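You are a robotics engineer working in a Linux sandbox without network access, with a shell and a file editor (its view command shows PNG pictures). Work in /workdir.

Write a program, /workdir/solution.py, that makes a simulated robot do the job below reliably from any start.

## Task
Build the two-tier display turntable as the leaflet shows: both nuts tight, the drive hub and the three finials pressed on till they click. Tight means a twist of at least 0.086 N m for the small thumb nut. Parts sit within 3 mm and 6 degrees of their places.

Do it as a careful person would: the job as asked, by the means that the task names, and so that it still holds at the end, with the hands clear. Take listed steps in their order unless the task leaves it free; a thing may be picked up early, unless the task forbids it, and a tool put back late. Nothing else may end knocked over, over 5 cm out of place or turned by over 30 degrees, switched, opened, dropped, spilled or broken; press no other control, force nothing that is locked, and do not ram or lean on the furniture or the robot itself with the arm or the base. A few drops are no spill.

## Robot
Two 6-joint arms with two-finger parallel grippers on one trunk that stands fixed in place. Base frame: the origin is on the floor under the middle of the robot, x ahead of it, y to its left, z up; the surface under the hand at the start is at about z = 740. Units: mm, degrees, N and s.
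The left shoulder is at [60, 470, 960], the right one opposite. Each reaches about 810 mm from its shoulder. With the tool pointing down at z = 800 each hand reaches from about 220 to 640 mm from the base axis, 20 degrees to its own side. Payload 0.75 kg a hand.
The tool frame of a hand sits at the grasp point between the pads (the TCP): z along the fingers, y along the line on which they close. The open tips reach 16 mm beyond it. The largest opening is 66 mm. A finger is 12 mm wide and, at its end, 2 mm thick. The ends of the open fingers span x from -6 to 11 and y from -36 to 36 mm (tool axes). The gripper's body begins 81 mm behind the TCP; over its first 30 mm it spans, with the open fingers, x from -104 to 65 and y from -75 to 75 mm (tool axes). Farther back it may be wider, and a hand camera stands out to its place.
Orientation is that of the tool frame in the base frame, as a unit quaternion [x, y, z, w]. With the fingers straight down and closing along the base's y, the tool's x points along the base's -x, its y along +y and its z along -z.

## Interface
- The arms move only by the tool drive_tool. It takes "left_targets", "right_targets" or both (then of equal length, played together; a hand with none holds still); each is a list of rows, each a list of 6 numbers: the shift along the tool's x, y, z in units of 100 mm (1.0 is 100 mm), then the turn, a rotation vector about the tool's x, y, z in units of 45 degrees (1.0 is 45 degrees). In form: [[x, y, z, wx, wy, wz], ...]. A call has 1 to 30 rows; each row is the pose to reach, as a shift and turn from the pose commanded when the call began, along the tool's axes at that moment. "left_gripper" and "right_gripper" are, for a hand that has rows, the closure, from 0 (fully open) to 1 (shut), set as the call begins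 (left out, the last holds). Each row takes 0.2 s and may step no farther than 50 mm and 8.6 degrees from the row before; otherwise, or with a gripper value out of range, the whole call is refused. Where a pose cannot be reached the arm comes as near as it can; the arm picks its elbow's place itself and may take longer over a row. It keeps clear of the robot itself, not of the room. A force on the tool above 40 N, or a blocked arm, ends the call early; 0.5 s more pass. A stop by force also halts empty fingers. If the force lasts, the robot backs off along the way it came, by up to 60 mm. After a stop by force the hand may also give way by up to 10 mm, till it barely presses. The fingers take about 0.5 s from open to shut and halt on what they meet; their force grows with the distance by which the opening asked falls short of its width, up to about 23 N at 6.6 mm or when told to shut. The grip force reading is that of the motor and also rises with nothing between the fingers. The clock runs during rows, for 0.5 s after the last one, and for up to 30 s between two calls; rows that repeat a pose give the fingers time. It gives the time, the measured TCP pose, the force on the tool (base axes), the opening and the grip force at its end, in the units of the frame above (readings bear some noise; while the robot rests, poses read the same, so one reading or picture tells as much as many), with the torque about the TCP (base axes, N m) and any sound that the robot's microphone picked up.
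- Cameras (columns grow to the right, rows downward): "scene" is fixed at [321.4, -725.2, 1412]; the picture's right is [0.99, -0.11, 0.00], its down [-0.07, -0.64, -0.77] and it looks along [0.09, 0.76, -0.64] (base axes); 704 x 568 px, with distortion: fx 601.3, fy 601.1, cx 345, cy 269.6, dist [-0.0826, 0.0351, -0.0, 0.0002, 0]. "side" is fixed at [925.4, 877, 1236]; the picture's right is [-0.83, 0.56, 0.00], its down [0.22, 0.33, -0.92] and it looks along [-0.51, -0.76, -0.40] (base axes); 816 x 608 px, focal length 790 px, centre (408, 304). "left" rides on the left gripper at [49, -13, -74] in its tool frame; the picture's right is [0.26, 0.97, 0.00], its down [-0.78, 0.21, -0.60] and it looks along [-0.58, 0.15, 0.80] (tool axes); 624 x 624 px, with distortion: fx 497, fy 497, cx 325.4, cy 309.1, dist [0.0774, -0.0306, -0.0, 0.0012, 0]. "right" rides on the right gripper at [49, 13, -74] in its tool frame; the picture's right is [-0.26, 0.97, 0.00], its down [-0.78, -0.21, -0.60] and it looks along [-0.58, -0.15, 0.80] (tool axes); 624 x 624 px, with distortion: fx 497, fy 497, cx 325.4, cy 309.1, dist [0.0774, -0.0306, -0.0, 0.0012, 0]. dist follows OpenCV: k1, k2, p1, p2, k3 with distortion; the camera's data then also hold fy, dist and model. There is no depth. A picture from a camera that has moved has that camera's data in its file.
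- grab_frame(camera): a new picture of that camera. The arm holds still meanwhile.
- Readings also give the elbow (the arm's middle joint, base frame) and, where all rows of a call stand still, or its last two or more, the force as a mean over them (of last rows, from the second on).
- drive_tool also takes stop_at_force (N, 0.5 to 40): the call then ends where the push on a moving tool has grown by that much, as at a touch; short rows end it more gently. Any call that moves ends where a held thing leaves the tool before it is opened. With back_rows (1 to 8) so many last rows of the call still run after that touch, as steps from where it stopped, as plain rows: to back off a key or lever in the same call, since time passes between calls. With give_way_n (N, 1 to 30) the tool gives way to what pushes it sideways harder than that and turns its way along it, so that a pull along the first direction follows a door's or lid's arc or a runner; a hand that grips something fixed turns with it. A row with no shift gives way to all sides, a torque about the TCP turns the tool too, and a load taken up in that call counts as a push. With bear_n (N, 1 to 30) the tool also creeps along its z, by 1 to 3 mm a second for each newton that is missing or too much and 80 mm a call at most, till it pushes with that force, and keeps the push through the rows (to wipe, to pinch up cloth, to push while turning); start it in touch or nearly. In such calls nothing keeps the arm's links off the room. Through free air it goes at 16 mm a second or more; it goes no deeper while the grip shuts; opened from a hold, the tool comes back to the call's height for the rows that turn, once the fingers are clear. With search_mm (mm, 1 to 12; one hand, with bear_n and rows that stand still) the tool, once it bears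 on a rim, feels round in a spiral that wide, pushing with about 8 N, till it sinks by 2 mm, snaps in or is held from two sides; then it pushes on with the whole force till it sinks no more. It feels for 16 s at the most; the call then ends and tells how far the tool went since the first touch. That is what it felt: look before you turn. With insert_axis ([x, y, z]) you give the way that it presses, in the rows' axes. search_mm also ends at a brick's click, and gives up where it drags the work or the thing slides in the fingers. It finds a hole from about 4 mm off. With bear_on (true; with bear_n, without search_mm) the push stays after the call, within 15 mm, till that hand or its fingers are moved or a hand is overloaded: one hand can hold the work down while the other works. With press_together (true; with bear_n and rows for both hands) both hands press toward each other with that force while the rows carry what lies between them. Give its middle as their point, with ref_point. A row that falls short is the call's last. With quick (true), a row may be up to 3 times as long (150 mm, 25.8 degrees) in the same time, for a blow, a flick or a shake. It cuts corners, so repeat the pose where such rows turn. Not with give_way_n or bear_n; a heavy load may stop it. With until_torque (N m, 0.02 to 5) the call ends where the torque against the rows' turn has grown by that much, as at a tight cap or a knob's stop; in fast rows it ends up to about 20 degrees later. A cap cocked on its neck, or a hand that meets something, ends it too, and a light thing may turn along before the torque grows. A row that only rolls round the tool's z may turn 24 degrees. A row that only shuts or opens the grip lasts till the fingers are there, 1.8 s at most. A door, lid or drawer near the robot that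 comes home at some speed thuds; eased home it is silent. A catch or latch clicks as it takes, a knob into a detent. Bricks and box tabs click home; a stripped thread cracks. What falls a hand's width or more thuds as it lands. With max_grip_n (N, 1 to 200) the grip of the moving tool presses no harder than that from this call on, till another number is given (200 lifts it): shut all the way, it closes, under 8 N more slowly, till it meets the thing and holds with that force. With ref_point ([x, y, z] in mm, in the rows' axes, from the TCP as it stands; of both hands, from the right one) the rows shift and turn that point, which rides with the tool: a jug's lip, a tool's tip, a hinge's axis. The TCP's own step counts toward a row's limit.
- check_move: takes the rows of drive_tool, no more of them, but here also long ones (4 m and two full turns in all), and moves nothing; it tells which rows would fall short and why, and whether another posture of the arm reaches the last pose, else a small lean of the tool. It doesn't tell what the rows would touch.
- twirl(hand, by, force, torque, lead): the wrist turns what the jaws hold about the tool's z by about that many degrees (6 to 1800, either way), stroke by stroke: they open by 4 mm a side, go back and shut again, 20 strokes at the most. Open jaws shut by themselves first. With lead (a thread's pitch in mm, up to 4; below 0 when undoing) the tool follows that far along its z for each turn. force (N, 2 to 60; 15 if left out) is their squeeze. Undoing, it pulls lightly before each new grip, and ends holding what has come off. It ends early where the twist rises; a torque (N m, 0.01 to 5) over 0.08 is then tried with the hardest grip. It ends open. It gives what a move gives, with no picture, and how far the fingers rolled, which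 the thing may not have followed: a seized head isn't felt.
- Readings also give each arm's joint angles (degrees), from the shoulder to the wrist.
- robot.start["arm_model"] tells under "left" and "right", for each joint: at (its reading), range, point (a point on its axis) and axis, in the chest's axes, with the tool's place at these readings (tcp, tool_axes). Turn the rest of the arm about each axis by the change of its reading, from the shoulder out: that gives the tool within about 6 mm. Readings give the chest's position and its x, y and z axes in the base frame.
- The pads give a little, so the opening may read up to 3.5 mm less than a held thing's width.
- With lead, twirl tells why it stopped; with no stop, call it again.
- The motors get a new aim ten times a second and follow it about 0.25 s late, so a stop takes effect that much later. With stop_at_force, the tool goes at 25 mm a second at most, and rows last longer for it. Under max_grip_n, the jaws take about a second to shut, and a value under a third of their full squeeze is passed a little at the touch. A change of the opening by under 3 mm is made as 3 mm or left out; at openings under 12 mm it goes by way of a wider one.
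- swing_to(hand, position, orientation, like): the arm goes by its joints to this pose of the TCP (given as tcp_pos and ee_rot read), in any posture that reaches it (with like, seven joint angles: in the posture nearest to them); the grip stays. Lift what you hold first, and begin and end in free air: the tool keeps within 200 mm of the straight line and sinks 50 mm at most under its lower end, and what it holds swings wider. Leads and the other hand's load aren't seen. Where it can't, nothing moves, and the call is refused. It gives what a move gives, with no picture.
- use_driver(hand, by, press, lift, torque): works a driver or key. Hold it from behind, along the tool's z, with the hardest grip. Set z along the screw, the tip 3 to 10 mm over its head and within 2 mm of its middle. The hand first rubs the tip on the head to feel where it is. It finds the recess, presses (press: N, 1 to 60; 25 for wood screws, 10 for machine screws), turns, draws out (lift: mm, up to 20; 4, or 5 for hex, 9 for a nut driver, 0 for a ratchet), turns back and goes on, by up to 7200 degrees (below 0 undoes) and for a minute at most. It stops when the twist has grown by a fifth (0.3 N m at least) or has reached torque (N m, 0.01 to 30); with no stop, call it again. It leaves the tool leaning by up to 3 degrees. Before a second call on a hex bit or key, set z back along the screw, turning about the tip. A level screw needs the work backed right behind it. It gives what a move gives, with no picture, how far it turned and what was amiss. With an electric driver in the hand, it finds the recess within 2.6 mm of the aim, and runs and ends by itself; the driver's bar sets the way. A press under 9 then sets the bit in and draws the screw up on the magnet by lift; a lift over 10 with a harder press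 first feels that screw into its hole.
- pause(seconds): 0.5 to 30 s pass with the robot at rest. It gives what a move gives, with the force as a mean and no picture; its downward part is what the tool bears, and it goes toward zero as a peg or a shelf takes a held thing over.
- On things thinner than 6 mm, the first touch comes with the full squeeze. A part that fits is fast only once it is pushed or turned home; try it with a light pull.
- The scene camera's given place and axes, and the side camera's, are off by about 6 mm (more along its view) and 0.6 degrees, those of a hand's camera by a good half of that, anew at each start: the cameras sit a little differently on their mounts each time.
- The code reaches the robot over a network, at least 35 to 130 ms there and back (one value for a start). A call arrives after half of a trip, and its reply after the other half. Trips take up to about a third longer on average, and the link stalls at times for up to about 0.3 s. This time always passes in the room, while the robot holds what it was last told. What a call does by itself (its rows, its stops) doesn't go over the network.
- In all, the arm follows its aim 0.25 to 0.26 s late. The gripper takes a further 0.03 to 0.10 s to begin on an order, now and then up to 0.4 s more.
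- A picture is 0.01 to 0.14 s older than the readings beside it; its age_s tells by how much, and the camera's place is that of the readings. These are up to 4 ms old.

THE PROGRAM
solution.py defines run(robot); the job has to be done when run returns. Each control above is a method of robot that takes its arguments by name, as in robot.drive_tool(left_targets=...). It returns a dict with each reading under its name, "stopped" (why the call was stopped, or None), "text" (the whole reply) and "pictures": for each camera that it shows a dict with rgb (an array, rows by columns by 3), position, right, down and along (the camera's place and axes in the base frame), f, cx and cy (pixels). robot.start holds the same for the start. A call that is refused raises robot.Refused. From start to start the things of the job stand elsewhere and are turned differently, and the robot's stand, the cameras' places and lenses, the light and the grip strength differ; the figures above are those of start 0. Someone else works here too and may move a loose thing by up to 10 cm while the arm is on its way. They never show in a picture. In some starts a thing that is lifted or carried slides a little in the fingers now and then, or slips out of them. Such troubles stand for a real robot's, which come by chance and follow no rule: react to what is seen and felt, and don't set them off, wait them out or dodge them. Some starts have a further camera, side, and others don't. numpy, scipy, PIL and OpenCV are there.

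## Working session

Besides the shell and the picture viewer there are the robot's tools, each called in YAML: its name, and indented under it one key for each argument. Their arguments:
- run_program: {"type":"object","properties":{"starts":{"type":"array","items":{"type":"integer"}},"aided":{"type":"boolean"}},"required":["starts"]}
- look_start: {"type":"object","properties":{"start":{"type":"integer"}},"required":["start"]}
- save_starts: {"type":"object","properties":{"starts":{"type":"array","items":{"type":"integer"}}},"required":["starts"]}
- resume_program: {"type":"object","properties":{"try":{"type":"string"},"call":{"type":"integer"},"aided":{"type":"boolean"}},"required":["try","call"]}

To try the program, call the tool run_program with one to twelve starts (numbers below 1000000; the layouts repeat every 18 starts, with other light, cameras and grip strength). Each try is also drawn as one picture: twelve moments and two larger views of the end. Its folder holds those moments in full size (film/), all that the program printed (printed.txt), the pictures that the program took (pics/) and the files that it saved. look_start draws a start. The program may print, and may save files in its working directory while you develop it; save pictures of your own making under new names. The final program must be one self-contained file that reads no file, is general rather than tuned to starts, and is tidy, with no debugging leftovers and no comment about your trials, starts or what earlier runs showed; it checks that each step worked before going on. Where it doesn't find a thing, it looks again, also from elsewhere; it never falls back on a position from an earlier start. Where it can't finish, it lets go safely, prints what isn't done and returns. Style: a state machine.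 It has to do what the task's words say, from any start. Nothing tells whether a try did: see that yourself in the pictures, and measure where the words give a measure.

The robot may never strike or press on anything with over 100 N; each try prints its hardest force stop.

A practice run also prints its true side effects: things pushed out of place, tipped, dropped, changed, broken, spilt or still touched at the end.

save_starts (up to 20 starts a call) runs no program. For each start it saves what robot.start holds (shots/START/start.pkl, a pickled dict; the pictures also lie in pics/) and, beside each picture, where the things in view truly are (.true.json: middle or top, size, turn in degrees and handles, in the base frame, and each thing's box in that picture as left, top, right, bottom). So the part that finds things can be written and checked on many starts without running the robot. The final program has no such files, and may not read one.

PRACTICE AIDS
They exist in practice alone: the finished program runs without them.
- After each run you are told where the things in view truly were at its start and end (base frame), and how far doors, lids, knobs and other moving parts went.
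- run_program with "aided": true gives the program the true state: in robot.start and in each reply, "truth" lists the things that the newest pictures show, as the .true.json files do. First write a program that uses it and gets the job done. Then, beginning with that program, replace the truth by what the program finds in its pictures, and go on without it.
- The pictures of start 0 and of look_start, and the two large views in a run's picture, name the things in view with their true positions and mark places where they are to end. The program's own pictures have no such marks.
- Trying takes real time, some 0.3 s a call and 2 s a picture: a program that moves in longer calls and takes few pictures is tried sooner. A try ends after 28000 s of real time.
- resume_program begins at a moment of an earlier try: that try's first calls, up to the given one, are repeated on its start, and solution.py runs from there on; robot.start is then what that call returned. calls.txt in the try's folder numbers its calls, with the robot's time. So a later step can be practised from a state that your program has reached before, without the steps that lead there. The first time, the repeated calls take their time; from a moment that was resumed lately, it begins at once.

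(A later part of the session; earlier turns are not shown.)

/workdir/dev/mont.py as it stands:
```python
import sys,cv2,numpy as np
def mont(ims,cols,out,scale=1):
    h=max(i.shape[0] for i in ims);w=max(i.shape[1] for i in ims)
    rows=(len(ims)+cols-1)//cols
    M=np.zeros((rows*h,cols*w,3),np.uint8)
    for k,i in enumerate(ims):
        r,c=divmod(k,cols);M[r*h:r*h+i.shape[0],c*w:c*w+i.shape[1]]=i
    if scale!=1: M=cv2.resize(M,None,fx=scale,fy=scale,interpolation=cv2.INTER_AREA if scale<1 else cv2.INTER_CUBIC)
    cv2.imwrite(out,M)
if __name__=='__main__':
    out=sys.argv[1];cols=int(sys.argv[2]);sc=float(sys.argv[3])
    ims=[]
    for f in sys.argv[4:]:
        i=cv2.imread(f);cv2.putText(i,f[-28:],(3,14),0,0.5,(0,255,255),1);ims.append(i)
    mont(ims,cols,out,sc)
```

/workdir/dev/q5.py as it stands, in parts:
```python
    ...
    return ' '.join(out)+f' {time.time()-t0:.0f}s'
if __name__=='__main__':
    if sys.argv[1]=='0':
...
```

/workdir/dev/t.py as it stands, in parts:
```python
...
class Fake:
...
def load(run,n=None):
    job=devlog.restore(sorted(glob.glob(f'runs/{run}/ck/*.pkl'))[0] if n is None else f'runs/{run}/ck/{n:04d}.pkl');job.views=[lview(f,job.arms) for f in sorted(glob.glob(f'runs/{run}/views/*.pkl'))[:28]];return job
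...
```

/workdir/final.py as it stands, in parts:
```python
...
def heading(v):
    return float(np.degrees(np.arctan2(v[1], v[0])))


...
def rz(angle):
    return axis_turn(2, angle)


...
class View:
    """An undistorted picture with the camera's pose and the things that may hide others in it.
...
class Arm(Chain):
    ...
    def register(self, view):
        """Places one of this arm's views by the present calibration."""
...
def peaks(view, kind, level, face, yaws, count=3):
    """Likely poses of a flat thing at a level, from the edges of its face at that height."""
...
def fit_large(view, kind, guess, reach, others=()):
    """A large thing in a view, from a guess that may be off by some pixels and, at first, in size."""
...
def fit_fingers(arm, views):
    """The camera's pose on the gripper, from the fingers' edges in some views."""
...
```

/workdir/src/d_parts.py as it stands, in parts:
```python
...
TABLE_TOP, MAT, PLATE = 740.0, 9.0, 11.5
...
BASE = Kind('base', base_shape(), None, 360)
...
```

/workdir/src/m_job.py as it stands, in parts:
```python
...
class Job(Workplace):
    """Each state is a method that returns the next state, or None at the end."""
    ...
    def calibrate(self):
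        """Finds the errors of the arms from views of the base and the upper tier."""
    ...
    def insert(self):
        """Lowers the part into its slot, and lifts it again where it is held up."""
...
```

```bash
cd /workdir && cat src/f_arm.py src/h_find.py
```

```text
from e_chain import *  # dev

# ---------------------------------------------------------------------------
# Driving one arm. Each joint trails its aim by a sag and by a slack from friction.
# ---------------------------------------------------------------------------

FULL_OPENING, SNAPS = 66.0, ('snap', 'click')
JOINT_STIFFNESS = np.array([180.0, 250.0, 420.0, 60.0, 230.0, 25.0])
DEAD_BAND = np.array([0.02, 0.03, 0.04, 0.04, 0.04, 0.1])
LEARNING = np.array([0.6, 0.4, 0.35, 0.35, 0.35, 0.3])


class Stopped(Exception):
    """The robot ended a move early."""


class Arm(Chain):
    """An arm with its calibration. Poses are true ones, joint angles are as the robot reads them.

    mount is the camera's true pose in the tool's frame, and listed_mount is the one that the robot reckons with.
    """

    def __init__(self, robot, side):
        super().__init__(side)
        self.robot, self.side = robot, side
        along, right = unit([-0.577, -0.1525 * self.sign, 0.8025]), unit([-0.1525 * self.sign, 0.577, 0])
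        self.listed_mount = shift(48.7, 13 * self.sign, -73.3)
        self.listed_mount[:3, :3] = np.c_[right, np.cross(along, right), along]
        self.finger_mount = self.mount = self.listed_mount
        self.offsets, self.drift, self.footing = np.zeros(6), np.zeros(3), np.eye(4)
        self.bias, self.way = np.zeros((2, 6)), np.zeros(6)
        self.payload, self.heard, self.clicks, self.balance = 0.0, set(), 0, np.ones(3)
        self.note(robot.start)
        self.aim = self.q

    @property
    def pose(self):
        return self.tool(self.q)

    def excess(self, q):
        """How far the true joint angles lie from the read ones: fixed offsets, and a drift of the tool."""
        q = np.clip(q, JOINT_LOW - 3, JOINT_HIGH + 3)
        return self.offsets + 100 * (self.inverse(shift(*self.drift / 100) @ self.forward(q)) - q)

    def tool(self, q):
        return self.footing @ self.forward(q + self.excess(q))

    def joints(self, poses):
        q = true = self.inverse(inv(self.footing) @ poses)
        for _ in range(8 if true.ndim == 1 else 3):
            q = true - self.excess(q)
        return q

    def room(self, poses):
        """How many degrees the joints stay inside their limits at these poses."""
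        q = self.joints(poses)
        return np.minimum(q - JOINT_LOW, JOINT_HIGH - q).min(-1)

    def note(self, reply):
        """Takes the readings from a reply, merging the rounded joint angles with the rounded pose."""
        q = np.delete(np.array(reply[self.side + '_joint angles'], float), 2)
        model = self.forward(q)
        rotation = Rotation.from_quat(reply[self.side + '_ee_rot']) * Rotation.from_matrix(model[:3, :3].T)
        miss = np.r_[reply[self.side + '_tcp_pos'] - model[:3, 3], rotation.as_rotvec(degrees=True), np.zeros(6)]
        weights = 1 / np.repeat([0.15, 0.08, 0.05, 0.05], 3)
        rows = np.r_[self.jacobian(q), np.eye(6)] * weights[:, None]
        self.q = q + np.linalg.lstsq(rows, miss * weights, rcond=None)[0]
        self.width = float(reply[self.side + '_grip_width'])
        self.reply = reply
        for line in reply['text'].lower().splitlines():
            if line.startswith('heard'):
                sounds = line.replace(',', ' ').split()
                self.heard.update(sounds)
                self.clicks += sum(sound in SNAPS for sound in sounds) - sounds.count('pop')

    def has_heard(self, *sounds):
        """Whether one of these sounds came since this was last asked."""
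        found = self.heard.intersection(sounds)
        self.heard -= found
        return bool(found)

    def view(self, picture):
        view = View(picture)
        view.arm, view.width, view.listed_mount = self, self.width, inv(self.forward(self.q)) @ view.given
        return self.register(view)

    def register(self, view):
        """Places one of this arm's views by the present calibration."""
        view.q = self.inverse(view.given @ inv(self.listed_mount))
        view.tool = self.tool(view.q)
        view.pose = view.tool @ self.mount
        view.blockers = [(finger_shape(round(view.width)), view.tool)]
        view.balance, view.bare = tuple(self.balance), None
        return view

    def look(self):
        picture = self.robot.grab_frame(camera=self.side)['pictures'][self.side]
        view = self.view(picture)
        keep(view, picture)  # dev
        return view

    def lag(self, q, way):
        """By how much the joints stand beyond their aims after moving that way (0: midway in their slack)."""
        weight = self.load(q)[1]
        sag = np.array([0, 0.21 * weight, 0.25, 0, 0.15, 0]) + self.deflection(q, -9.81 * self.payload * UP)
        slack = np.array([0.16, 0.5 + 0.087 * abs(weight), 0.3, 0.15, 0.3, 0.17])
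        return sag + self.bias.mean(0) - way * (slack + (self.bias[0] - self.bias[1]) / 2)

    def deflection(self, q, force):
        """How far the joints give under a force on the finger tips."""
        jacobian = self.jacobian(q).T
        motion = jacobian[:, :3] + np.radians(np.cross(jacobian[:, 3:], self.forward(q)[:3, :3] @ TIP))
        return np.degrees(np.degrees(motion @ force) / 1000 / JOINT_STIFFNESS)

    def take(self, reply, aim):
        self.note(reply)
        self.aim = aim
        trace(self)  # dev
        if reply['stopped']:
            self.aim = self.q
            raise Stopped(reply['stopped'])

    def send(self, aims, opening=None, **options):
        """Drives through joint aims, one a row. The tool strays from them by a millimetre or two."""
        rows = []
        for aim in np.minimum(aims, JOINT_STOPS):
            last = rows[-1] if rows else self.aim
            step = to_twist(inv(self.forward(last)) @ self.forward(aim))
            count = int(max(norm(step[:3]) / 47, norm(step[3:]) / 8.2, abs(aim[5] - last[5]) / 8.2)) + 1
            rows += list(np.linspace(last, aim, count + 1)[1:])
        if opening is not None:
            options[self.side + '_gripper'] = float(np.clip(1 - opening / FULL_OPENING, 0, 1))
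        for first in range(0, len(rows), 30):
            origin, part = inv(self.forward(self.aim)), rows[first:first + 30]
            targets = [(to_twist(origin @ self.forward(aim)) / np.repeat([100, 45], 3)).tolist() for aim in part]
            self.take(self.robot.drive_tool(**{self.side + '_targets': targets}, **options), part[-1])

    def set_aim(self, aim):
        """Gives the joints a nearby aim, which they then have exactly."""
        aim = np.minimum(aim, JOINT_STOPS)
        pose = self.forward(aim)
        try:
            self.take(self.robot.swing_to(hand=self.side, position=pose[:3, 3].tolist(),
                                          orientation=Rotation.from_matrix(pose[:3, :3]).as_quat().tolist(),
                                          like=np.insert(aim, 2, 0).tolist()), aim)
        except self.robot.Refused:
            self.send([aim])

    def reach(self, pose):
        """Joint angles for a pose. Where the arm is too short, the tool leans so that its tip still gets there."""
        tip = apply(pose, TIP)
        lean = shift(*tip) @ to_pose(np.r_[0, 0, 0, 0.25 * unit(np.cross(self.shoulder - tip, pose[:3, 2]))])
        for _ in range(40):
            q = self.joints(pose)
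            if q[2] > JOINT_LOW[2] - 1:
                break
            pose = lean @ shift(*-tip) @ pose
        return np.clip(q, JOINT_LOW - 1, JOINT_HIGH + 1)

    def step(self, pose, free=True, push=0.0):
        """A short and exact move, with a downward push. In free air it also shows how the joints lag."""
        q = self.reach(pose)
        way = np.sign(q - self.q) * (np.abs(q - self.q) > DEAD_BAND)
        if way[1] * self.way[1] < 0 and not push:
            self.set_aim(self.q - self.lag(self.q, 0.7 * way))
        self.set_aim(q - self.lag(q, np.where(way != 0, way, 0.5 * self.way)) + self.deflection(q, -push * UP))
        self.way = np.where(way != 0, way, self.way)
        if free:
            miss = np.clip(self.q - q, -0.6, 0.6) * (way != 0)
            self.bias += LEARNING * miss * np.where([way < 0, way > 0], 1, 0.3)

    def follow(self, path, opening=None):
        """Drives through joint angles, one a row, taking up the slack."""
        aims, last = [], self.q
        for q in path:
            way = np.sign(q - last) * (np.abs(q - last) > DEAD_BAND / np.sqrt(len(path)))
            aims.append(q - self.lag(q, way))
            self.way, last = np.where(way != 0, way, self.way), q
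        self.send(aims + aims[-1:] * 2, opening)

    def sweep(self, corners, opening=None, speed=1.0):
        """Goes through joint angles at an even pace, starting and ending gently."""
        corners = np.array([self.q, *corners])
        dense = np.concatenate([np.linspace(a, b, 8, False) for a, b in zip(corners, corners[1:])] + [corners[-1:]])
        poses = [self.forward(q) for q in dense]
        steps = [to_twist(inv(a) @ b) for a, b in zip(poses, poses[1:])]
        gone = np.cumsum([0] + [max(norm(s[:3]) / 42, norm(s[3:]) / 7.5, 1e-6) for s in steps])
        k = np.arange(int(gone[-1] / speed) + 3)
        pace = np.cumsum(np.minimum(1, np.minimum(0.5 * (k + 1), 0.12 * 2.5**k[::-1].clip(0, 9))))
        marks = pace / pace[-1] * gone[-1]
        self.follow(np.array([np.interp(marks, gone, column) for column in dense.T]).T, opening)

    def shift_by(self, offset):
        """Moves the tool in a straight line, with care over the first stretch."""
        start = self.pose
        for share in (0.3, 1.0):
            self.step(shift(*(share * offset)) @ start, share == 1)

    def error(self, target, point, along):
        """How far a point of the tool has yet to go along a line, and by how much it is beside it."""
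        offset = apply(target, point) - apply(self.pose, point)
        return float(offset @ along), norm(offset - along * (offset @ along))

    def approach(self, target, point, along, stops, tolerance):
        """Steps along the line to a target, halting so far from it, and then onto that line if it is beside it."""
        for ahead in stops:
            self.step(shift(*(-ahead * along)) @ target)
            log('   step', round(ahead, 1), np.round(self.error(target, point, along), 2))  # dev
        for _ in range(4):
            ahead, beside = self.error(target, point, along)
            if beside < tolerance:
                break
            self.step(shift(*(-max(ahead, stops[-1]) * along)) @ target)
            log('   again', np.round(self.error(target, point, along), 2))  # dev

    def settle(self, target, point, tolerance):
        """Steps until a point of the tool is at its target."""
        for _ in range(5):
            if norm(apply(target, point) - apply(self.pose, point)) < tolerance:
                break
            self.step(target)

    def creep(self, target, point, along, stride, force=0.0):
        """Goes along a line in short steps, pushing up to that hard where it is held up; tells what is left."""
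        push = 0.0
        for _ in range(16):
            ahead = self.error(target, point, along)[0]
            if ahead < 0.7 or push > force:
                break
            length = min(stride, ahead)
            self.step(shift(*((length - ahead) * along)) @ target, False, -push * along[2])
            moved = ahead - self.error(target, point, along)[0]
            log('   creep', push, np.round(self.error(target, point, along), 2))  # dev
            push = push + 2.5 if moved < 0.3 * length else max(push - 2.5, 0)
        return self.error(target, point, along)[0]

    def press(self, target, point, way, most):
        """Pushes a point of the tool at a target, harder and harder, up to a force; tells whether something snaps."""
        steering = np.zeros(3)
        for push in np.arange(6, 1.4 * most, 3.5):
            offset, felt = apply(target, point) - apply(self.pose, point), self.reply[self.side + '_contact_force']
            strained = push > 10 and (felt[2] > most or norm(felt) > 34 or norm(offset) > 7)
            if strained or self.heard.intersection(SNAPS):
                break
            steering[:2] += 0.2 * offset[:2]
            q = self.reach(shift(z=-offset[2] - 0.5) @ target)
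            give = self.deflection(q, push * way + steering)
            self.way = np.clip(2 * give, -1, 1)
            self.set_aim(q - self.lag(q, self.way) + give)
            log('   press', push, np.round(self.error(target, point, -UP), 1), np.round(self.reply[self.side + '_contact_force']), (apply(self.pose, point) - apply(target, point))[:2].round(1), way[:2])  # dev
        return self.has_heard(*SNAPS)

    def roll(self, angle):
        """Turns the last joint alone to an angle, counted clockwise about the tool's z."""
        self.set_aim(np.r_[(self.q - self.lag(self.q, 0))[:5], angle * self.sign])

    def twist(self, angle, torque):
        """Turns the last joint by an angle; tells whether the torque against it reached that much on the way."""
        rows = [[0, 0, 0, 0, 0, a / 45] for a in np.linspace(0, angle, min(30, abs(angle) // 4) + 1)[1:]]
        self.relax()
        try:
            self.take(self.robot.drive_tool(**{self.side + '_targets': rows}, until_torque=torque),
                      self.aim + [0, 0, 0, 0, 0, angle * self.sign])
        except Stopped as stop:
            if 'torque' not in str(stop):
                raise
            self.relax()
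            return True
        return False

    def jaws(self, opening):
        self.send([self.aim] * 4, opening)

    def relax(self):
        """Takes the push off without moving."""
        self.set_aim(self.q - self.lag(self.q, 0))
from g_world import *  # dev

# ---------------------------------------------------------------------------
# Finding large things in pictures, and calibrating the arms on them
# ---------------------------------------------------------------------------

MAT_COLOUR = np.array([1.12, 1.0, 0.825])


def peaks(view, kind, level, face, yaws, count=3):
    """Likely poses of a flat thing at a level, from the edges of its face at that height."""
    grid = np.stack(np.meshgrid(*[np.arange(-450, 450, 2.5)] * 2, [0], indexing='ij'), -1)[:, :, 0]
    grid += view.on_level(view.middle, level + face)
    uv = view.project(grid)
    lab = sample(cv2.GaussianBlur(view.lab, (0, 0), 1.2), uv)
    gx, gy = np.gradient(lab, axis=(0, 1))
    scale = view.bare_of_fingers(uv) / ((gx**2 + gy**2).sum(2) + (0.04 * (lab[..., 0] + 30))**2)
    fields = [cv2.GaussianBlur(np.float32(f.sum(2) * scale), (0, 0), 1.0) for f in (gx**2 - gy**2, 2 * gx * gy)]
    edges = kind.shape.edges
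    edges = edges[(np.abs(edges[:, 2] - face) < 4.5) & (np.abs(edges[:, 5]) < 0.1)]
    reach = int(np.abs(edges[:, :2]).max() * 1.45 / 2.5) + 1
    best, best_yaw = np.full(uv.shape[:2], -1.0), np.zeros(uv.shape[:2])
    for yaw in yaws:
        cells = np.round(apply(rz(yaw), edges[:, :3])[:, :2] / 2.5).astype(int) + reach
        angle = 2 * (np.arctan2(edges[:, 4], edges[:, 3]) + np.radians(yaw + 90))
        score = 0
        for field, weight in zip(fields, (np.cos(angle), np.sin(angle))):
            kernel = np.zeros((2 * reach + 1,) * 2, np.float32)
            np.add.at(kernel, tuple(cells.T), weight / len(edges))
            score = score + cv2.filter2D(field, -1, kernel, borderType=cv2.BORDER_CONSTANT)
        best_yaw[score > best] = yaw
        best = np.maximum(best, score)
    found = []
    for _ in range(count):
        i, j = np.unravel_index(best.argmax(), best.shape)
        found.append((float(best[i, j]), shift(*grid[i, j, :2], level) @ rz(best_yaw[i, j])))
        best[max(i - 8, 0):i + 9, max(j - 8, 0):j + 9] = -1
    return found


def best_yaw(view, shape, pose, others=(), least_gain=5):
    """By how much to turn a disc about its axis so that its three holes, sleeves or pillars lie where they show.

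    A turn has to make least_gain more edge samples fit.
    """
    coarse = view.shrunk(1.4 / view.scale_at(pose[:3, 3]))

    def agreement(yaw):
        edges = coarse.edges(shape, pose @ rz(yaw), others)
        marks = np.abs(np.linalg.norm(edges.points[:, :2], axis=1) - PILLAR_RADIUS) < 10
        return coarse.agreement(edges, pose @ rz(yaw))[marks] if marks.any() else np.zeros(1)

    here = agreement(0)
    if here.mean() > 0.42 and len(here) > 20:
        return 0.0
    gain, yaw = max(((agreement(yaw) - 0.25).sum(), yaw) for yaw in np.arange(-60, 60, 1.5))
    log('   yaw', round(here.mean(), 2), len(here), yaw, round(gain, 1), agreement(yaw).mean().round(2))  # dev
    return yaw if gain > max((here - 0.25).sum(), 0) + least_gain else 0.0


def fit_large(view, kind, guess, reach, others=()):
    """A large thing in a view, from a guess that may be off by some pixels and, at first, in size."""
    best = None
    for nearer in (0, 12, -12, 24, -24):
        towards = unit(view.pose[:3, 3] - guess[:3, 3]) * nearer
        pose = view.slide(kind.shape, shift(*towards) @ guess, reach, others)[0]
        loose = doubt(pose, [20, 20, 20, 6, 6, 6])
        pose = view.fit(kind.shape, pose, loose, (10, 8, 6, 4, 3, 2, 1.5), others).pose
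        if kind is not BASE:
            pose = pose @ rz(best_yaw(view, kind.shape, pose, others))
        fit = view.fit(kind.shape, pose, loose, (3, 1.5, 1.2), others)
        if best is None or fit.score > best.score:
            best = fit
        if best.score > 0.55:
            break
    return best


def fit_near(view, shape, pose, up, others):
    """The fit of a large shape that lies within a few mm of a pose; up is the doubt about its height."""
    stiffness, best = doubt(pose, [3, 3, up, 0.3, 0.3, 1.5]), None
    starts = [pose, view.slide(shape, pose, 10, others)[0]] + [shift(*polar(3, a)) @ pose for a in range(0, 360, 90)]
    for number, start in enumerate(starts):
        fit = view.fit(shape, start, stiffness, (3, 2, 1.3, 1.2), others, pose)
        best = fit if best is None or fit.score > best.score else best
        if best.score > (0.62 if number else 0.7):
            break
    return best


def find_moved(view, shape, pose, others):
    """The fit of a large shape that may have slid and turned on the level."""
    edges = view.edges(shape, pose, others)
    coarse, options = view.shrunk(0.8 / view.scale_at(pose[:3, 3])), []
    if len(edges.points) < 120:
        return Fit(pose, 0.0, 0, None)
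    for x, y, yaw in product((-30, -10, 10, 30), (-30, -10, 10, 30), (-5, 0, 5)):
        start, score = coarse.slide(shape, shift(x, y) @ pose @ rz(yaw), 10, others)
        options.append((score, placed(start, view.on_level(view.project(start[:3, 3]), pose[2, 3]))))
    fits = []
    for _, start in sorted(options, key=lambda option: -option[0])[:4]:
        stiffness = doubt(start, [15, 15, 1.0, 0.3, 0.3, 4])
        rough = coarse.fit(shape, start, stiffness, (4, 3, 2, 1.5), others)
        fits.append(view.fit(shape, rough.pose, stiffness, (3, 2, 1.3, 1.2), others, start))
    return max(fits, key=lambda fit: fit.score)


def find_large(views, kind, level=TABLE_TOP + MAT + 10):
    """The best sighting of the base, the platter or the tier in some views, as (view, fit), or None."""
    face = {BASE: 4, PLATTER: 5, TIER: 4.9}[kind]
    yaws, turns = (range(-45, 45, 6), (0, 90, 180, 270)) if kind is BASE else (range(0, 120, 10), (0,))
    options = [(score, k, pose) for k, view in enumerate(views)
               for score, pose in peaks(view, kind, level, face, yaws, 2)]
    found = []
    for _, k, pose in sorted(options, key=lambda option: -option[0])[:5]:
        fit = max((fit_large(views[k], kind, pose @ rz(yaw), 8) for yaw in turns), key=lambda fit: fit.score)
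        log('large', kind.name, k, round(_, 2), round(fit.score, 2), fit.count, to_twist(fit.pose))  # dev
        if fit.score > 0.45 and fit.count > 0.3 * len(kind.shape.edges) and abs(fit.pose[2, 3] - pose[2, 3]) < 35:
            found.append((views[k], fit))
            if fit.score > 0.65:
                break
    return max(found, key=lambda sighting: sighting[1].score, default=None)


def fit_fingers(arm, views):
    """The camera's pose on the gripper, from the fingers' edges in some views."""
    stiffness = doubt(np.eye(4), [4, 4, 4, 0.4, 0.4, 0.4])

    def fit_in(view, start, spreads):
        view = copy(view)
        view.pose, view.blockers = arm.listed_mount, []
        return view.fit(finger_shape(round(view.width)), start, stiffness, (*spreads, 3, 1.5, 1.2), (), np.eye(4))

    best = max((fit_in(view, shift(z=z), (30, 20, 12, 6)) for view in views for z in (-7, 0, 7)),
               key=lambda fit: fit.score)
    return inv(median_pose([fit_in(view, best.pose, ()).pose for view in views])) @ arm.listed_mount


def mat_balance(sightings):
    """The gains that give the mat around the sighted things its known colour."""
    colours = []
    for view, thing, fit in sightings:
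        ring = [polar(thing.kind.shape.radius + r, a) for r in (20, 35, 50) for a in range(0, 360, 6)]
        ring = np.c_[fit.pose[:2, 3] + ring, np.full(len(ring), fit.pose[2, 3] - PLATE)]
        uv = view.project(ring)
        colours.append(sample(view.rgb, uv[None])[0, view.bare_of_fingers(uv)] + 4)
    colours = np.concatenate(colours)
    return MAT_COLOUR / np.median(colours / colours[:, 1:2], axis=0)


def sight_landmarks(views, landmarks, reach):
    """The (view, landmark, fit) sightings of landmarks that lie within some pixels of where they are expected."""
    sightings = []
    for view in views:
        for thing in landmarks:
            if view.bare_of_fingers(view.project(thing.centre) + np.array([[0, 0], [0, -60]])).any():
                fit = fit_large(view, thing.kind, thing.pose, reach)
                if fit.score > 0.45 and fit.count > 0.25 * len(thing.kind.shape.edges):
                    fit.pose = thing.kind.nearest(fit.pose, thing.pose)
                    sightings.append((view, thing, fit))
    return sightings


def adjust(arms, landmarks, sightings):
    """Finds the arms' errors and the poses of level landmarks from (view, landmark, fit) sightings."""
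    arm_of = np.array([arms.index(view.arm) for view, _, _ in sightings])
    mark_of = [landmarks.index(thing) for _, thing, _ in sightings]
    joints = np.array([view.q for view, _, _ in sightings])
    cameras = np.array([inv(fit.pose) @ view.pose for view, _, fit in sightings])
    stretch = 1 + 2 * ramp(joints[:, 2], 60, 35)
    weights = np.array([np.linalg.cholesky(inv(inv(fit.information) + np.diag(np.repeat([0.25 * s, 0.05], 3)**2))).T
                        for (_, _, fit), s in zip(sightings, stretch)])
    level = [shift(*thing.pose[:3, 3]) @ rz(heading(thing.pose[:, 0])) for thing in landmarks]
    per_arm = [1.5, 1.5, 1.5, 5, 4, 4] + [8] * 3 + [1] * 3 + [0.6, 0.6, 0.6, 0.12, 0.12, 0.08]
    expected = np.r_[per_arm, per_arm, np.tile([30, 30, 30, 0.05, 0.05, 10], len(landmarks))]

    def adopt(x):
        for arm, (offsets, place, mount) in zip(arms, x[:36].reshape(2, 3, 6)):
            arm.offsets, arm.drift, arm.footing = offsets, place[:3], shift(*place[3:])
            arm.mount = to_pose(mount) @ arm.finger_mount
        for thing, pose, change in zip(landmarks, level, x[36:].reshape(-1, 6)):
            thing.pose = pose @ to_pose(change)

    def misses(x):
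        adopt(x)
        seen_from = np.zeros_like(cameras)
        for i, arm in enumerate(arms):
            seen_from[arm_of == i] = arm.tool(joints[arm_of == i]) @ arm.mount
        marks = np.array([thing.pose for thing in landmarks])[mark_of]
        twists = to_twist(cameras @ inv(seen_from) @ marks)
        twists[:, 5] = wrap(twists[:, 5], np.array([thing.kind.period for thing in landmarks])[mark_of])
        return np.r_[(weights @ twists[..., None]).ravel(), x / expected]

    x = least_squares(misses, 0 * expected, x_scale=expected, loss='soft_l1', f_scale=20, max_nfev=30).x
    x = least_squares(misses, x, x_scale=expected, loss='cauchy', f_scale=3, max_nfev=30).x
    log('calibrated', len(sightings), 'rms', misses(x)[:-len(x)].reshape(-1, 6).std(1).round(1), x[:36].reshape(6, 6),  # dev
        [to_twist(t.pose) for t in landmarks])  # dev
    adopt(x)
```

```bash
cd /workdir && cat src/i_spot.py; python - <<'E'
import glob,sys
sys.path.insert(0,'dev')
from mont import mont
import cv2
fs=sorted(glob.glob('runs/060_start122/pics/*.png'))[4:]
ims=[]
for f in fs[:40]:
    i=cv2.imread(f);cv2.putText(i,f[-14:],(3,30),0,1,(0,255,255),2);ims.append(i)
mont(ims,8,'/tmp/a.png',0.38)
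E
```

```text
from h_find import *  # dev

# ---------------------------------------------------------------------------
# Finding small parts by their colour and telling how they lie
# ---------------------------------------------------------------------------

PATCH_AREAS = {'green': (150, 3500), 'blue': (150, 3000), 'red': (150, 1100), 'orange': (70, 900),
               'brass': (45, 900), 'grey': (50, 420), 'steel': (380, 1400)}
SMALL_KINDS = (MOTOR, BRACKET, HUB, CRADLED, ROLLER, NUT, FINIAL, STANDING, PILLAR)


def patches(view, colour, level_of, mask):
    """The middles of the patches of a colour that have about a part's size; level_of tells how high one lies."""
    shown = np.uint8(view.colour(colour) > 0.55) & mask
    if colour in ('grey', 'steel'):
        shown &= view.lab[..., 0] > 70
    shown = cv2.morphologyEx(cv2.morphologyEx(shown, cv2.MORPH_OPEN, np.ones((2, 2))), cv2.MORPH_CLOSE, np.ones((5, 5)))
    found = []
    for outline in cv2.findContours(shown, cv2.RETR_EXTERNAL, cv2.CHAIN_APPROX_SIMPLE)[0]:
        hull = cv2.moments(cv2.convexHull(outline))
        if hull['m00'] > 25:
            middle = np.array([hull['m10'], hull['m01']]) / hull['m00']
            point = view.on_level(middle, level_of(middle))
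            low, high = PATCH_AREAS[colour]
            if low < hull['m00'] / view.scale_at(point)**2 < high and norm(point - view.pose[:3, 3]) < 620:
                found.append(middle)
    return found


def overlap(view, kind, pose, others=()):
    """How well the picture's colours around a part agree with its outline, from 0 to 1."""
    if kind is PILLAR and abs(pose[2, 2]) > 0.7:
        return 0.8
    shape, centre = kind.shape, apply(pose, kind.shape.painted)
    span = np.linspace(-1, 1, 32) * ((12 if kind.colour == 'grey' else shape.radius) + 2) * view.scale_at(centre)
    uv = view.project(centre) + np.stack(np.meshgrid(span, span), -1)
    like, maybe = (sample(view.colour(kind.colour, lenient), uv).ravel() for lenient in (False, True))
    uv = uv.reshape(-1, 2)
    rays = view.rays(uv)
    distance, which = shape.cast(apply(inv(pose), view.pose[:3, 3]), rays @ pose[:3, :3])
    hit = np.isfinite(distance)
    painted = hit & (np.array(shape.colours) != '')[which]
    other = view.depth(rays, list(others), 1.0)
    counts = view.bare_of_fingers(uv) & np.where(hit, painted & (other > distance - 2), np.isinf(other))
    if (painted & counts).sum() < 15:
        return 0.0
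    inside, outside = maybe[counts & painted], like[counts & ~painted]
    return float(inside.sum() / (len(inside) + outside.sum()))


def explained(view, kind, pose, others=()):
    """The share of the picture's edges within a part's outline that are the part's own."""
    centre = apply(pose, kind.shape.centre)
    span = np.arange(-1, 1, 1 / 24) * (kind.shape.radius + 1) * view.scale_at(centre)
    uv = view.project(centre) + np.stack(np.meshgrid(span, span), -1)
    change = sum((sample(view.lab, uv + step) - sample(view.lab, uv - step))**2 for step in np.eye(2)).sum(2).ravel()
    change /= (sample(view.lab, uv)[..., 0].ravel() + 30)**2
    uv = uv.reshape(-1, 2)
    rays = view.rays(uv)
    distance = view.depth(rays, [(kind.shape, pose)], 0.7)
    inside = (distance < view.depth(rays, view.blockers + list(others), 1.5))
    own = view.locate(view.edges(kind.shape, pose, others), pose)[0]
    if not len(own) or not inside.any():
        return 0.0
    weight = (change / (change + 0.08**2))[inside]**2
    return float(weight @ np.exp(-0.5 * (KDTree(own).query(uv[inside])[0] / 2)**2) / weight.sum())


def on_ground(pose, sideways=8, up=3.0, tilt=0.7, turned=20):
    return doubt(pose, [sideways, sideways, up, tilt, tilt, turned])


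def refine(view, kind, pose, reach, others=(), tilt=0.7, up=3.0):
    """Fits a part that lies within some mm of a pose; the score also counts its colour."""
    scale = view.scale_at(apply(pose, kind.shape.centre))
    factor = min(1, 1.6 / scale)
    coarse, stiffness = view.shrunk(factor), on_ground(pose, 2 * reach + 4, up, tilt)
    start = coarse.slide(kind.shape, pose, 2 * np.ceil(reach * coarse.f / view.f * scale / 2), others)[0]
    ray = apply(start, kind.shape.centre) - view.pose[:3, 3]
    start = shift(*(ray * (pose[2, 3] - start[2, 3]) / ray[2])) @ start
    fit = coarse.fit(kind.shape, start, stiffness, (3, 2, 1.3), others)
    fit = view.fit(kind.shape, fit.pose, stiffness, (2.5, 1.5, 1.2), others, start)
    fit.score *= overlap(view, kind, fit.pose, others)**0.7
    return fit


def identify(view, kind, locate, others=()):
    """Fits of a kind of part to a patch of its colour: lying as usual, and in any way that fits better.

    locate gives the place of the patch from its height over the part's bottom.
    """
    coarse, options = view.shrunk(min(1, 1.4 / view.scale_at(locate(10)))), []
    for rest in kind.rests:
        upright, scored, fits = abs(rest[2, 2]) > 0.99, [], []
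        middle = apply(rest, kind.shape.painted)
        for yaw in range(0, max(kind.period, 1) if upright else 360, 15):
            start = shift(*locate(middle[2])) @ rz(yaw) @ shift(*-middle) @ rest
            scored.append(coarse.slide(kind.shape, start, 8 if kind is MOTOR else 4, others))
        for pose, _ in sorted(scored, key=lambda option: -option[1])[:3]:
            fits.append(refine(view, kind, placed(pose, [*pose[:2, 3], start[2, 3]]), 3, others))
            fits[-1].rank = fits[-1].score * explained(coarse, kind, fits[-1].pose, others)
        options.append(max(fits, key=lambda fit: fit.rank))
    rivals = sorted((fit for fit in options[1:] if fit.rank > options[0].rank), key=lambda fit: -fit.rank)
    return options[:1] + rivals[:2]


def triangulate(views, colour, point, alike):
    """Where the patches of a colour meet that show near a point in several views."""
    rows, values = [0.05 * np.eye(3)], [0.05 * point]
    for view in views:
        found = np.reshape(patches(view, colour, lambda uv: point[2], view.uncovered(alike, 3)), (-1, 2))
        apart = np.linalg.norm(found - view.project(point), axis=1) / view.scale_at(point)
        if apart.min(initial=np.inf) < 30:
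            ray = view.rays(found)[apart.argmin()]
            rows.append(np.eye(3) - np.outer(ray, ray))
            values.append(rows[-1] @ view.pose[:3, 3])
    return np.linalg.lstsq(np.concatenate(rows), np.concatenate(values), rcond=None)[0]


def in_sight(view, kind, pose, others=()):
    """Whether most of a part lies in the picture, clear of the fingers, and enough of it is not hidden."""
    corners = apply(pose, kind.shape.corners[::len(kind.shape.corners) // 24 + 1])
    points = 0.9 * corners + 0.1 * corners.mean(0)
    return (apply(inv(view.pose), corners)[:, 2].min() > 20 and view.sees(points).mean() > 0.75
            and view.sees(points, others).mean() > 0.4)


def merge(kind, pose, fits, stiffness):
    """The pose that agrees best with a first one and with fits from several views."""
    slop = np.diag(np.repeat([0.8, 0.3], 3)**2)
    twists = [to_twist(inv(pose) @ kind.nearest(fit.pose, pose)) for fit in fits]
    weights = [inv(inv(fit.information) + slop) * fit.score for fit in fits]
    trust = np.ones(len(fits))
    for _ in range(5):
        change = np.linalg.solve(stiffness + sum(t * w for t, w in zip(trust, weights)),
                                 sum(t * w @ twist for t, w, twist in zip(trust, weights, twists)))
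        trust = [1 / (1 + (twist - change) @ w @ (twist - change) / 6) for w, twist in zip(weights, twists)]
    return pose @ to_pose(change)


def confirm(views, kind, pose, others=(), tilt=0.7, reach=7):
    """A part's fit to all the views that should show it."""
    centre = apply(pose, kind.shape.centre)
    views = [view for view in views if view.scale_at(centre) > 0.85 and in_sight(view, kind, pose, others)]
    views = sorted(views, key=lambda view: -view.scale_at(centre))[:5]
    if not views:
        return Fit(pose, 0.0, 0, None)
    fits = [refine(view, kind, pose, reach, others, tilt, 6) for view in views]
    best = sorted(zip(fits, views), key=lambda pair: -pair[0].score)[:3]
    shares = [explained(view.shrunk(1.4 / view.scale_at(centre)), kind, fit.pose, others) for fit, view in best]
    found = Fit(merge(kind, pose, fits, on_ground(pose, 20, 6, 20)), np.mean([fit.score for fit, _ in best]), 0, None)
    found.rank = found.score * np.sqrt(np.mean(shares))
    return found


def fit_held(view, kind, pose):
    """Fits a part between the fingers, where it may have slid or swivelled. Its distance shows poorly."""
    scale, shape, fits = view.scale_at(apply(view.tool, TIP)), copy(kind.shape), []
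    coarse, fine, pivot = view.shrunk(1.5 / scale), view.shrunk(3.5 / scale), view.tool @ shift(*TIP - 4 * UP)
    shape.colours = [colour.replace('brass', '') for colour in shape.colours]
    for pitch in (0, 0, -10, 10, -25, 25):
        guess = start = pivot @ ry(pitch) @ inv(pivot) @ pose
        stiffness = doubt(start, [6, 0.7, 6, 1.5, 3, 3], pivot)
        if fits:
            guess = coarse.slide(kind.shape, start, 8)[0]
            guess = coarse.fit(kind.shape, guess, stiffness, (3, 2, 1.3), (), start).pose
        fits.append(fine.fit(shape, guess, stiffness, (3.5, 2.5, 1.5, 1.2)[bool(fits):], (), start))
        fits[-1].rank -= np.dot(kind.miss(fits[-1].pose, pose), (0.015, 0.01))
        if len(fits) > 1 and max(fit.rank for fit in fits) > 0.55:
            break
    best = max(fits, key=lambda fit: fit.rank)
    centre = apply(best.pose, shape.centre)
    ray, moved = unit(centre - view.pose[:3, 3]), centre - apply(pose, shape.centre)
    likely = 0.5 + shape.radius / 20 + norm(np.cross(moved, ray))
    best.pose = shift(*(np.clip(moved @ ray, -likely, likely) - moved @ ray) * ray) @ best.pose
    dump('held', view, kind.name, pose, best.pose, best.score)  # dev
    show(view, [(kind.shape, best.pose)], f'held {best.score:.2f}')  # dev
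    return best
```

View /tmp/a.png

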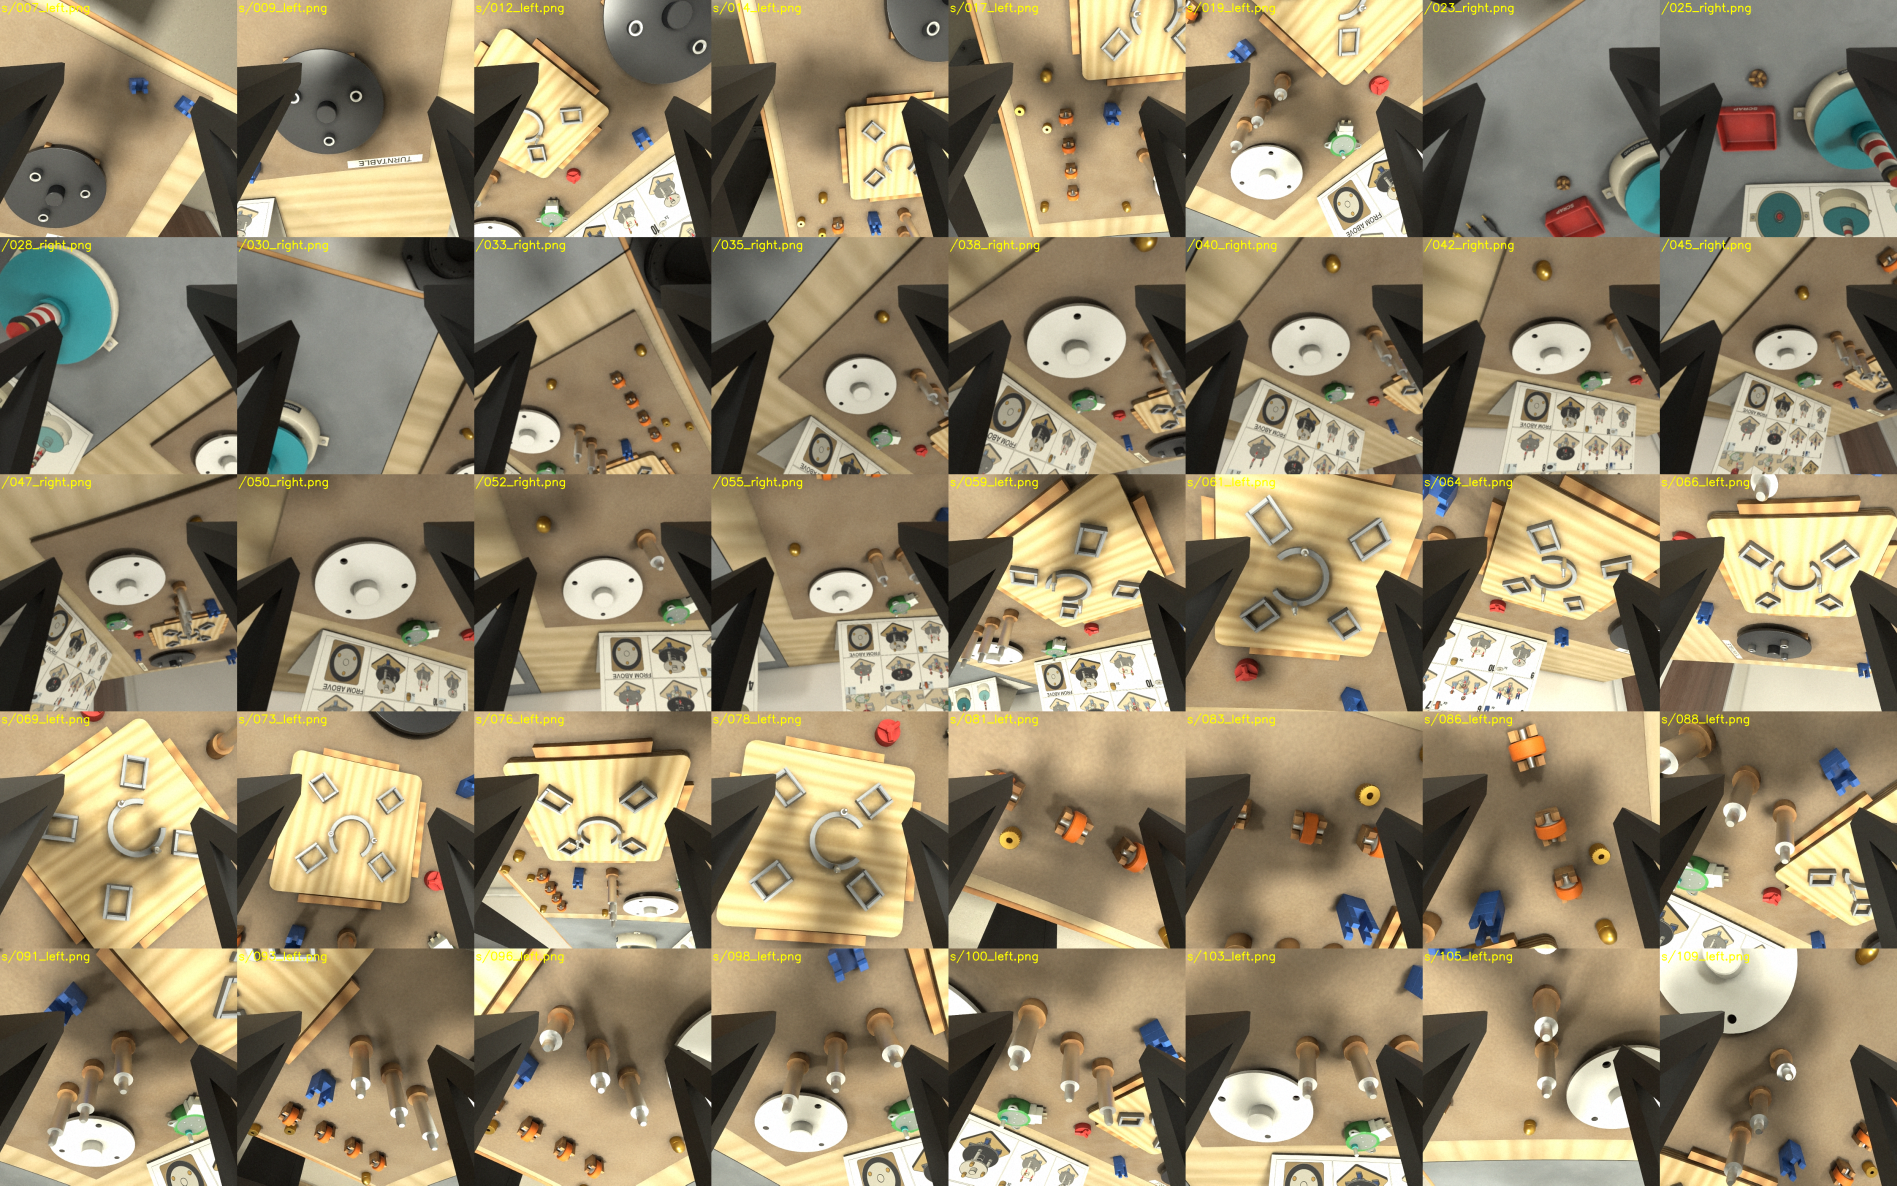

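```bash
cd /workdir && export OMP_NUM_THREADS=1 && cat > dev/rp.py <<'E'
# replay survey + calibration from the pictures of a clean run
from t import *
def pictures(run):
    for f in sorted(glob.glob(f'runs/{run}/pics/*.png')):
        if '/000_' in f: continue
        p=json.load(open(f[:-3]+'json'));p['rgb']=cv2.imread(f)[:,:,::-1].copy()
        yield f,('right' if 'right' in f else 'left'),p
def pview(arm,f,p):
    v=View(p);v.arm,v.width,v.listed_mount=arm,66.0,arm.listed_mount;v.number=int(f.split('/')[-1].split('_')[0])
    return arm.register(v)
def replay(run):
    job=Job(Fake());P=pictures(run)
    first=[next(P) for _ in range(12)]
    for arm in job.arms:
        views=[pview(arm,f,p) for f,s,p in first if s==arm.side]
        arm.mount=arm.finger_mount=fit_fingers(arm,views)
        job.views+=[arm.register(v) for v in views]
    def circle(arm,landmarks):
        out=[]
        for _ in range(8):
            f,s,p=next(P);assert s==arm.side;out.append(pview(arm,f,p))
        return out
    job.circle_landmarks=circle
    return job
if __name__=='__main__':
    job=replay(sys.argv[1]);s=job.calibrate()
    if len(sys.argv)>2: s()
E
time python dev/rp.py 060_start122; sed -n 1,80p src/g_world.py
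```

```text
large base 3 0.32 0.88 591 [497.16 286.34 766.94  -2.46  -0.18   3.4 ]
large tier 11 0.62 0.72 350 [602.49 -25.9  758.73  -2.43  -2.24   0.71]
   yaw 0.91 11 0.0 7.3 0.91
   yaw 0.92 17 0.0 11.4 0.92
calibrated 25 rms [0.3 0.5 0.4 0.2 0.6 0.3 0.2 0.2 0.1 0.2 1.  0.3 0.5 0.2 0.2 0.5 0.4 0.2 0.8 0.3 0.5 0.4 0.2 0.9 0.3] [[ 0.67  0.09 -0.06 -2.47 -0.05 -1.98]
 [ 3.09  1.85  3.52 -0.03 -0.01 -0.06]
 [-0.06 -0.04 -0.05  0.19  0.13  0.  ]
 [-0.97 -0.03 -0.12  3.07  0.72 -0.27]
 [ 5.51  3.67  3.49  0.04 -0.01  0.05]
 [-0.21 -0.31  0.01 -0.08  0.   -0.  ]] [array([493.75, 294.64, 764.5 ,  -0.01,  -0.02,   0.11]), array([599.02, -14.47, 765.36,  -0.06,  -0.03,   0.1 ])]
   yaw 0.93 11 0.0 7.5 0.93
   yaw 0.92 17 0.0 11.4 0.92
calibrated 25 rms [0.3 0.5 0.4 0.3 0.6 0.3 0.2 0.2 0.1 0.2 1.  0.3 0.5 0.2 0.3 0.5 0.4 0.2 0.8 0.3 0.5 0.4 0.2 0.9 0.3] [[ 0.65  0.1  -0.06 -2.47 -0.05 -1.98]
 [ 2.88  2.08  3.62 -0.04  0.01 -0.05]
 [-0.06 -0.04 -0.05  0.19  0.13  0.  ]
 [-0.95 -0.02 -0.12  3.07  0.71 -0.27]
 [ 5.58  3.95  3.7   0.04 -0.01  0.05]
 [-0.22 -0.33 -0.01 -0.08  0.01 -0.  ]] [array([493.58, 295.01, 764.58,  -0.01,  -0.02,   0.13]), array([598.92, -14.07, 765.43,  -0.06,  -0.03,   0.12])]
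from f_arm import *  # dev

# ---------------------------------------------------------------------------
# What stands where, as a list of things and as a map of heights
# ---------------------------------------------------------------------------

MAP_CORNER, MAP_SIZE = np.array([-100, -900]), np.array([1100, 1800])
STAND_FRONT, STAND_TOP, STRAY_HEIGHT = 200, 912.0, 36.0
# In the base's frame: the mat, its bars (middle and half size), the area where parts can lie, and the leaflet.
MAT_HALF_SIZE = np.array([205, 430])
BARS = [(102, 0, 6, 57), (-102, 0, 6, 57), (0, 102, 57, 6), (0, -102, 57, 6),
        (40, 200, 61, 6), (40, 290, 61, 6), (105, -280, 45, 6), (105, -340, 45, 6)]
WORK_AREA, LEAFLET_FOOT, LEAFLET_HALF_WIDTH = np.array([[-250, -520], [270, 560]]), 228, 260


class Slot:
    """A place for a part, fixed to a parent thing (or None: on the mat); final ones belong to the build."""

    def __init__(self, kind, parent, offset, entry, final=True):
        self.kind, self.parent, self.offset, self.entry, self.final = kind, parent, offset, entry, final

    @property
    def leeway(self):
        """How high above its place a part may seem to stand and still be in it."""
        return STANDS_PROUD.get(self.kind, min(2.6, self.entry - 3.5))

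    @property
    def pose(self):
        return self.offset if self.parent is None else self.parent.pose @ self.offset


class Thing:
    """A part or a fixture at a pose, with the slot in which it sits and those that it offers."""

    def __init__(self, kind, pose):
        self.kind, self.pose, self.slot, self.mapped = kind, pose, None, None
        self.slots = [Slot(part, self, offset, entry) for part, parent, offsets, entry in STEPS
                      if parent is kind for offset in offsets]
        self.fast, self.vague, self.assessed = False, False, None

    def rests_on(self, other):
        return self is other or bool(self.slot and self.slot.parent and self.slot.parent.rests_on(other))

    @property
    def centre(self):
        return apply(self.pose, self.kind.shape.centre)

    @property
    def bottom(self):
        return apply(self.pose, self.kind.shape.corners)[:, 2].min()

    @property
    def body(self):
        return self.kind.shape, self.pose

    def relief(self):
        """The map cells around the thing, and its height over each."""
        if self.mapped is None or self.mapped[0] is not self.pose:
            corners = apply(self.pose, self.kind.shape.corners)[:, :2] - MAP_CORNER
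            low, high = (np.clip(c, 0, MAP_SIZE).astype(int) for c in (corners.min(0), corners.max(0) + 2))
            x, y = np.mgrid[low[0]:high[0], low[1]:high[1]] + MAP_CORNER[:, None, None]
            eye = self.centre + 2e4 * UP
            rays = unit(np.c_[x.ravel(), y.ravel(), np.full(x.size, self.centre[2])] - eye)
            distance = self.kind.shape.cast(apply(inv(self.pose), eye), rays @ self.pose[:3, :3])[0]
            heights = np.maximum(eye[2] + distance * rays[:, 2], 0).reshape(x.shape)
            self.mapped = self.pose, np.s_[low[0]:high[0], low[1]:high[1]], heights
        return self.mapped[1:]


class Ground:
    """The fixed surroundings: the robot's stand and, once the base is known, the mat and what lies beyond it."""

    def __init__(self, base=None):
        self.base = base
        self.floor = TABLE_TOP + MAT if base is None else base[2, 3] - PLATE
        self.map = np.full(MAP_SIZE, self.floor, np.float32)
        if base is not None:
            cells = np.moveaxis(np.indices(MAP_SIZE), 0, -1) + MAP_CORNER
            x, y = np.moveaxis(self.local(cells), -1, 0)
            self.map[self.inset(cells) < -6] -= MAT
real	0m10.612s
user	0m10.596s
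sys	0m0.387s
```

```bash
cd /workdir && export OMP_NUM_THREADS=1 && cat > dev/rp2.py <<'E'
from rp import *
job=replay(sys.argv[1])
views=job.views
options=[(score,k,pose) for k,view in enumerate(views) for score,pose in peaks(view,BASE,TABLE_TOP+MAT+10,4,range(-45,45,6),2)]
for s,k,pose in sorted(options,key=lambda o:-o[0])[:5]:
    fits=[fit_large(views[k],BASE,pose@rz(y),8) for y in (0,90,180,270)]
    print(k,round(s,2),[(round(f.score,3),f.count,round(heading(f.pose[:,0]))) for f in fits],fits[0].pose[:3,3])
E
python dev/rp2.py 060_start122; python dev/rp.py 060_start122 1 | grep found; grep -n "BASE" src/d_parts.py; sed -n '/^def base_shape/,/^def /p' src/d_parts.py
```

```text
3 0.32 [(0.878, 591, 3), (0.724, 583, 93), (0.716, 583, -177), (0.645, 672, -87)] [497.16 286.34 766.94]
2 0.32 [(0.881, 608, 3), (0.676, 660, 93), (0.722, 599, -177), (0.758, 577, -87)] [497.81 281.32 766.44]
4 0.23 [(0.877, 409, 3), (0.658, 394, 93), (0.722, 345, -177), (0.639, 395, -87)] [480.89 289.8  756.58]
5 0.17 [(0.87, 326, 3), (0.726, 310, 93), (0.891, 249, -177), (0.891, 249, -87)] [481.55 283.99 758.16]
11 0.16 [(0.307, 744, -1), (0.267, 729, 91), (0.25, 740, -177), (0.263, 789, -89)] [825.93  92.85 760.45]
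found platter  [554. 542. 773.] [ 0. -0. -4.]
found motor  [655. 135. 770.] [   0.    0. -143.]
found bracket  [314. 676. 770.] [ 0.  0. -9.]
found bracket  [316. 586. 769.] [  0.  -0. 116.]
found bracket  [664. 388. 770.] [-1.  0. 74.]
found bracket  [443. 144. 770.] [-0.  0. 83.]
found hub  [629. 237. 760.] [-0. -0. 75.]
found roller  [369. 140. 766.] [-69.  69.  69.]
found roller  [369.  82. 767.] [-69.  69.  69.]
found nut  [335. 121. 759.] [-0.  0.  1.]
found finial  [345. 210. 763.] [-0. -0. -2.]
found finial  [483. -90. 763.] [-0. -0.  8.]
found finial  [307. -68. 763.] [-0.  0. -3.]
found nut VAGUE [296. 158. 759.] [-0.  1. -1.]
found pillar  [509.  46. 792.] [-0. -0. -2.]
found pillar  [509.  95. 792.] [-0. -0. -0.]
found pillar  [509. 145. 792.] [ 0. -0.  0.]
found roller VAGUE [369. -33. 767.] [-69.  69.  69.]
found roller VAGUE [369.  25. 767.] [-69.  69.  69.]
245:BASE = Kind('base', base_shape(), None, 360)
278:STEPS = [(MOTOR, BASE, [shift(0, MOTOR_AT, 0.5)], 11.5),
279:         (NUT, BASE, [shift(side * STUD_SPAN, MOTOR_AT, 19.5) for side in (-1, 1)], 10.7),
281:         (BRACKET, BASE, [rz(45 + 90 * k) @ shift(SOCKET_RADIUS) for k in range(4)], 8.0),
def base_shape():
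    s, outline = Shape(2.5), []
    for k in range(4):
        corner = rz(90 * k) @ shift(82.7, 82.7)
        s.circle(12.3, 0, corner, 0, 90)
        s.line(*apply(rz(90 * k), [(95, -82.7, 0), (95, 82.7, 0)]))
        outline += [apply(corner, (*polar(12.3, a), 0))[:2] for a in (0, 30, 60, 90)]
    s.prism(outline, -PLATE, 0, edges=False)
    wall = [(0, 0), (0, 6.73), (4, 7.93), (4, 0), (1.2, 7.93)]
    for k in range(4):
        for i, (a, b) in enumerate([(12.4, 9.4), (9.4, 12.4)] * 2):
            at = rz(45 + 90 * k) @ shift(SOCKET_RADIUS) @ rz(90 * i)
            s.solid(apply(at, [(a + x, side * (b + x), z) for x, z in wall for side in (-1, 1)]), 'grey')
            for x, z in wall[:4]:
                s.line(*apply(at, [(a + x, -b - x, z), (a + x, b + x, z)]))
            s.line(*apply(at, [(a + 4, b + 4, 0), (a + 4, b + 4, 7.93)]))
    at, angles = shift(0, MOTOR_AT), np.linspace(-52.7, 232.7, 13)
    for a, b in zip(angles, angles[1:]):
        s.prism([polar(25.85, a), polar(30.9, a), polar(30.9, b), polar(25.85, b)], 0, 7.7, 'grey', at, False)
    for z in (0, 7.7):
        for r in (25.3, 30.9):
            s.circle(r, z, at, angles[0], angles[-1])
        for a in angles[[0, -1]]:
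            s.line(*apply(at, [(*polar(25.3, a), z), (*polar(30.9, a), z)]))
    for side in (-1, 1):
        s.lathe([(3.4, 0), (3.4, 18.64)], None, at @ shift(side * STUD_SPAN), [1])
        s.lathe([(2.03, 18.64), (2.03, 28.4), (1.0, STUD_TOP)], None, at @ shift(side * STUD_SPAN), [2])
    return s


def motor_shape():
```

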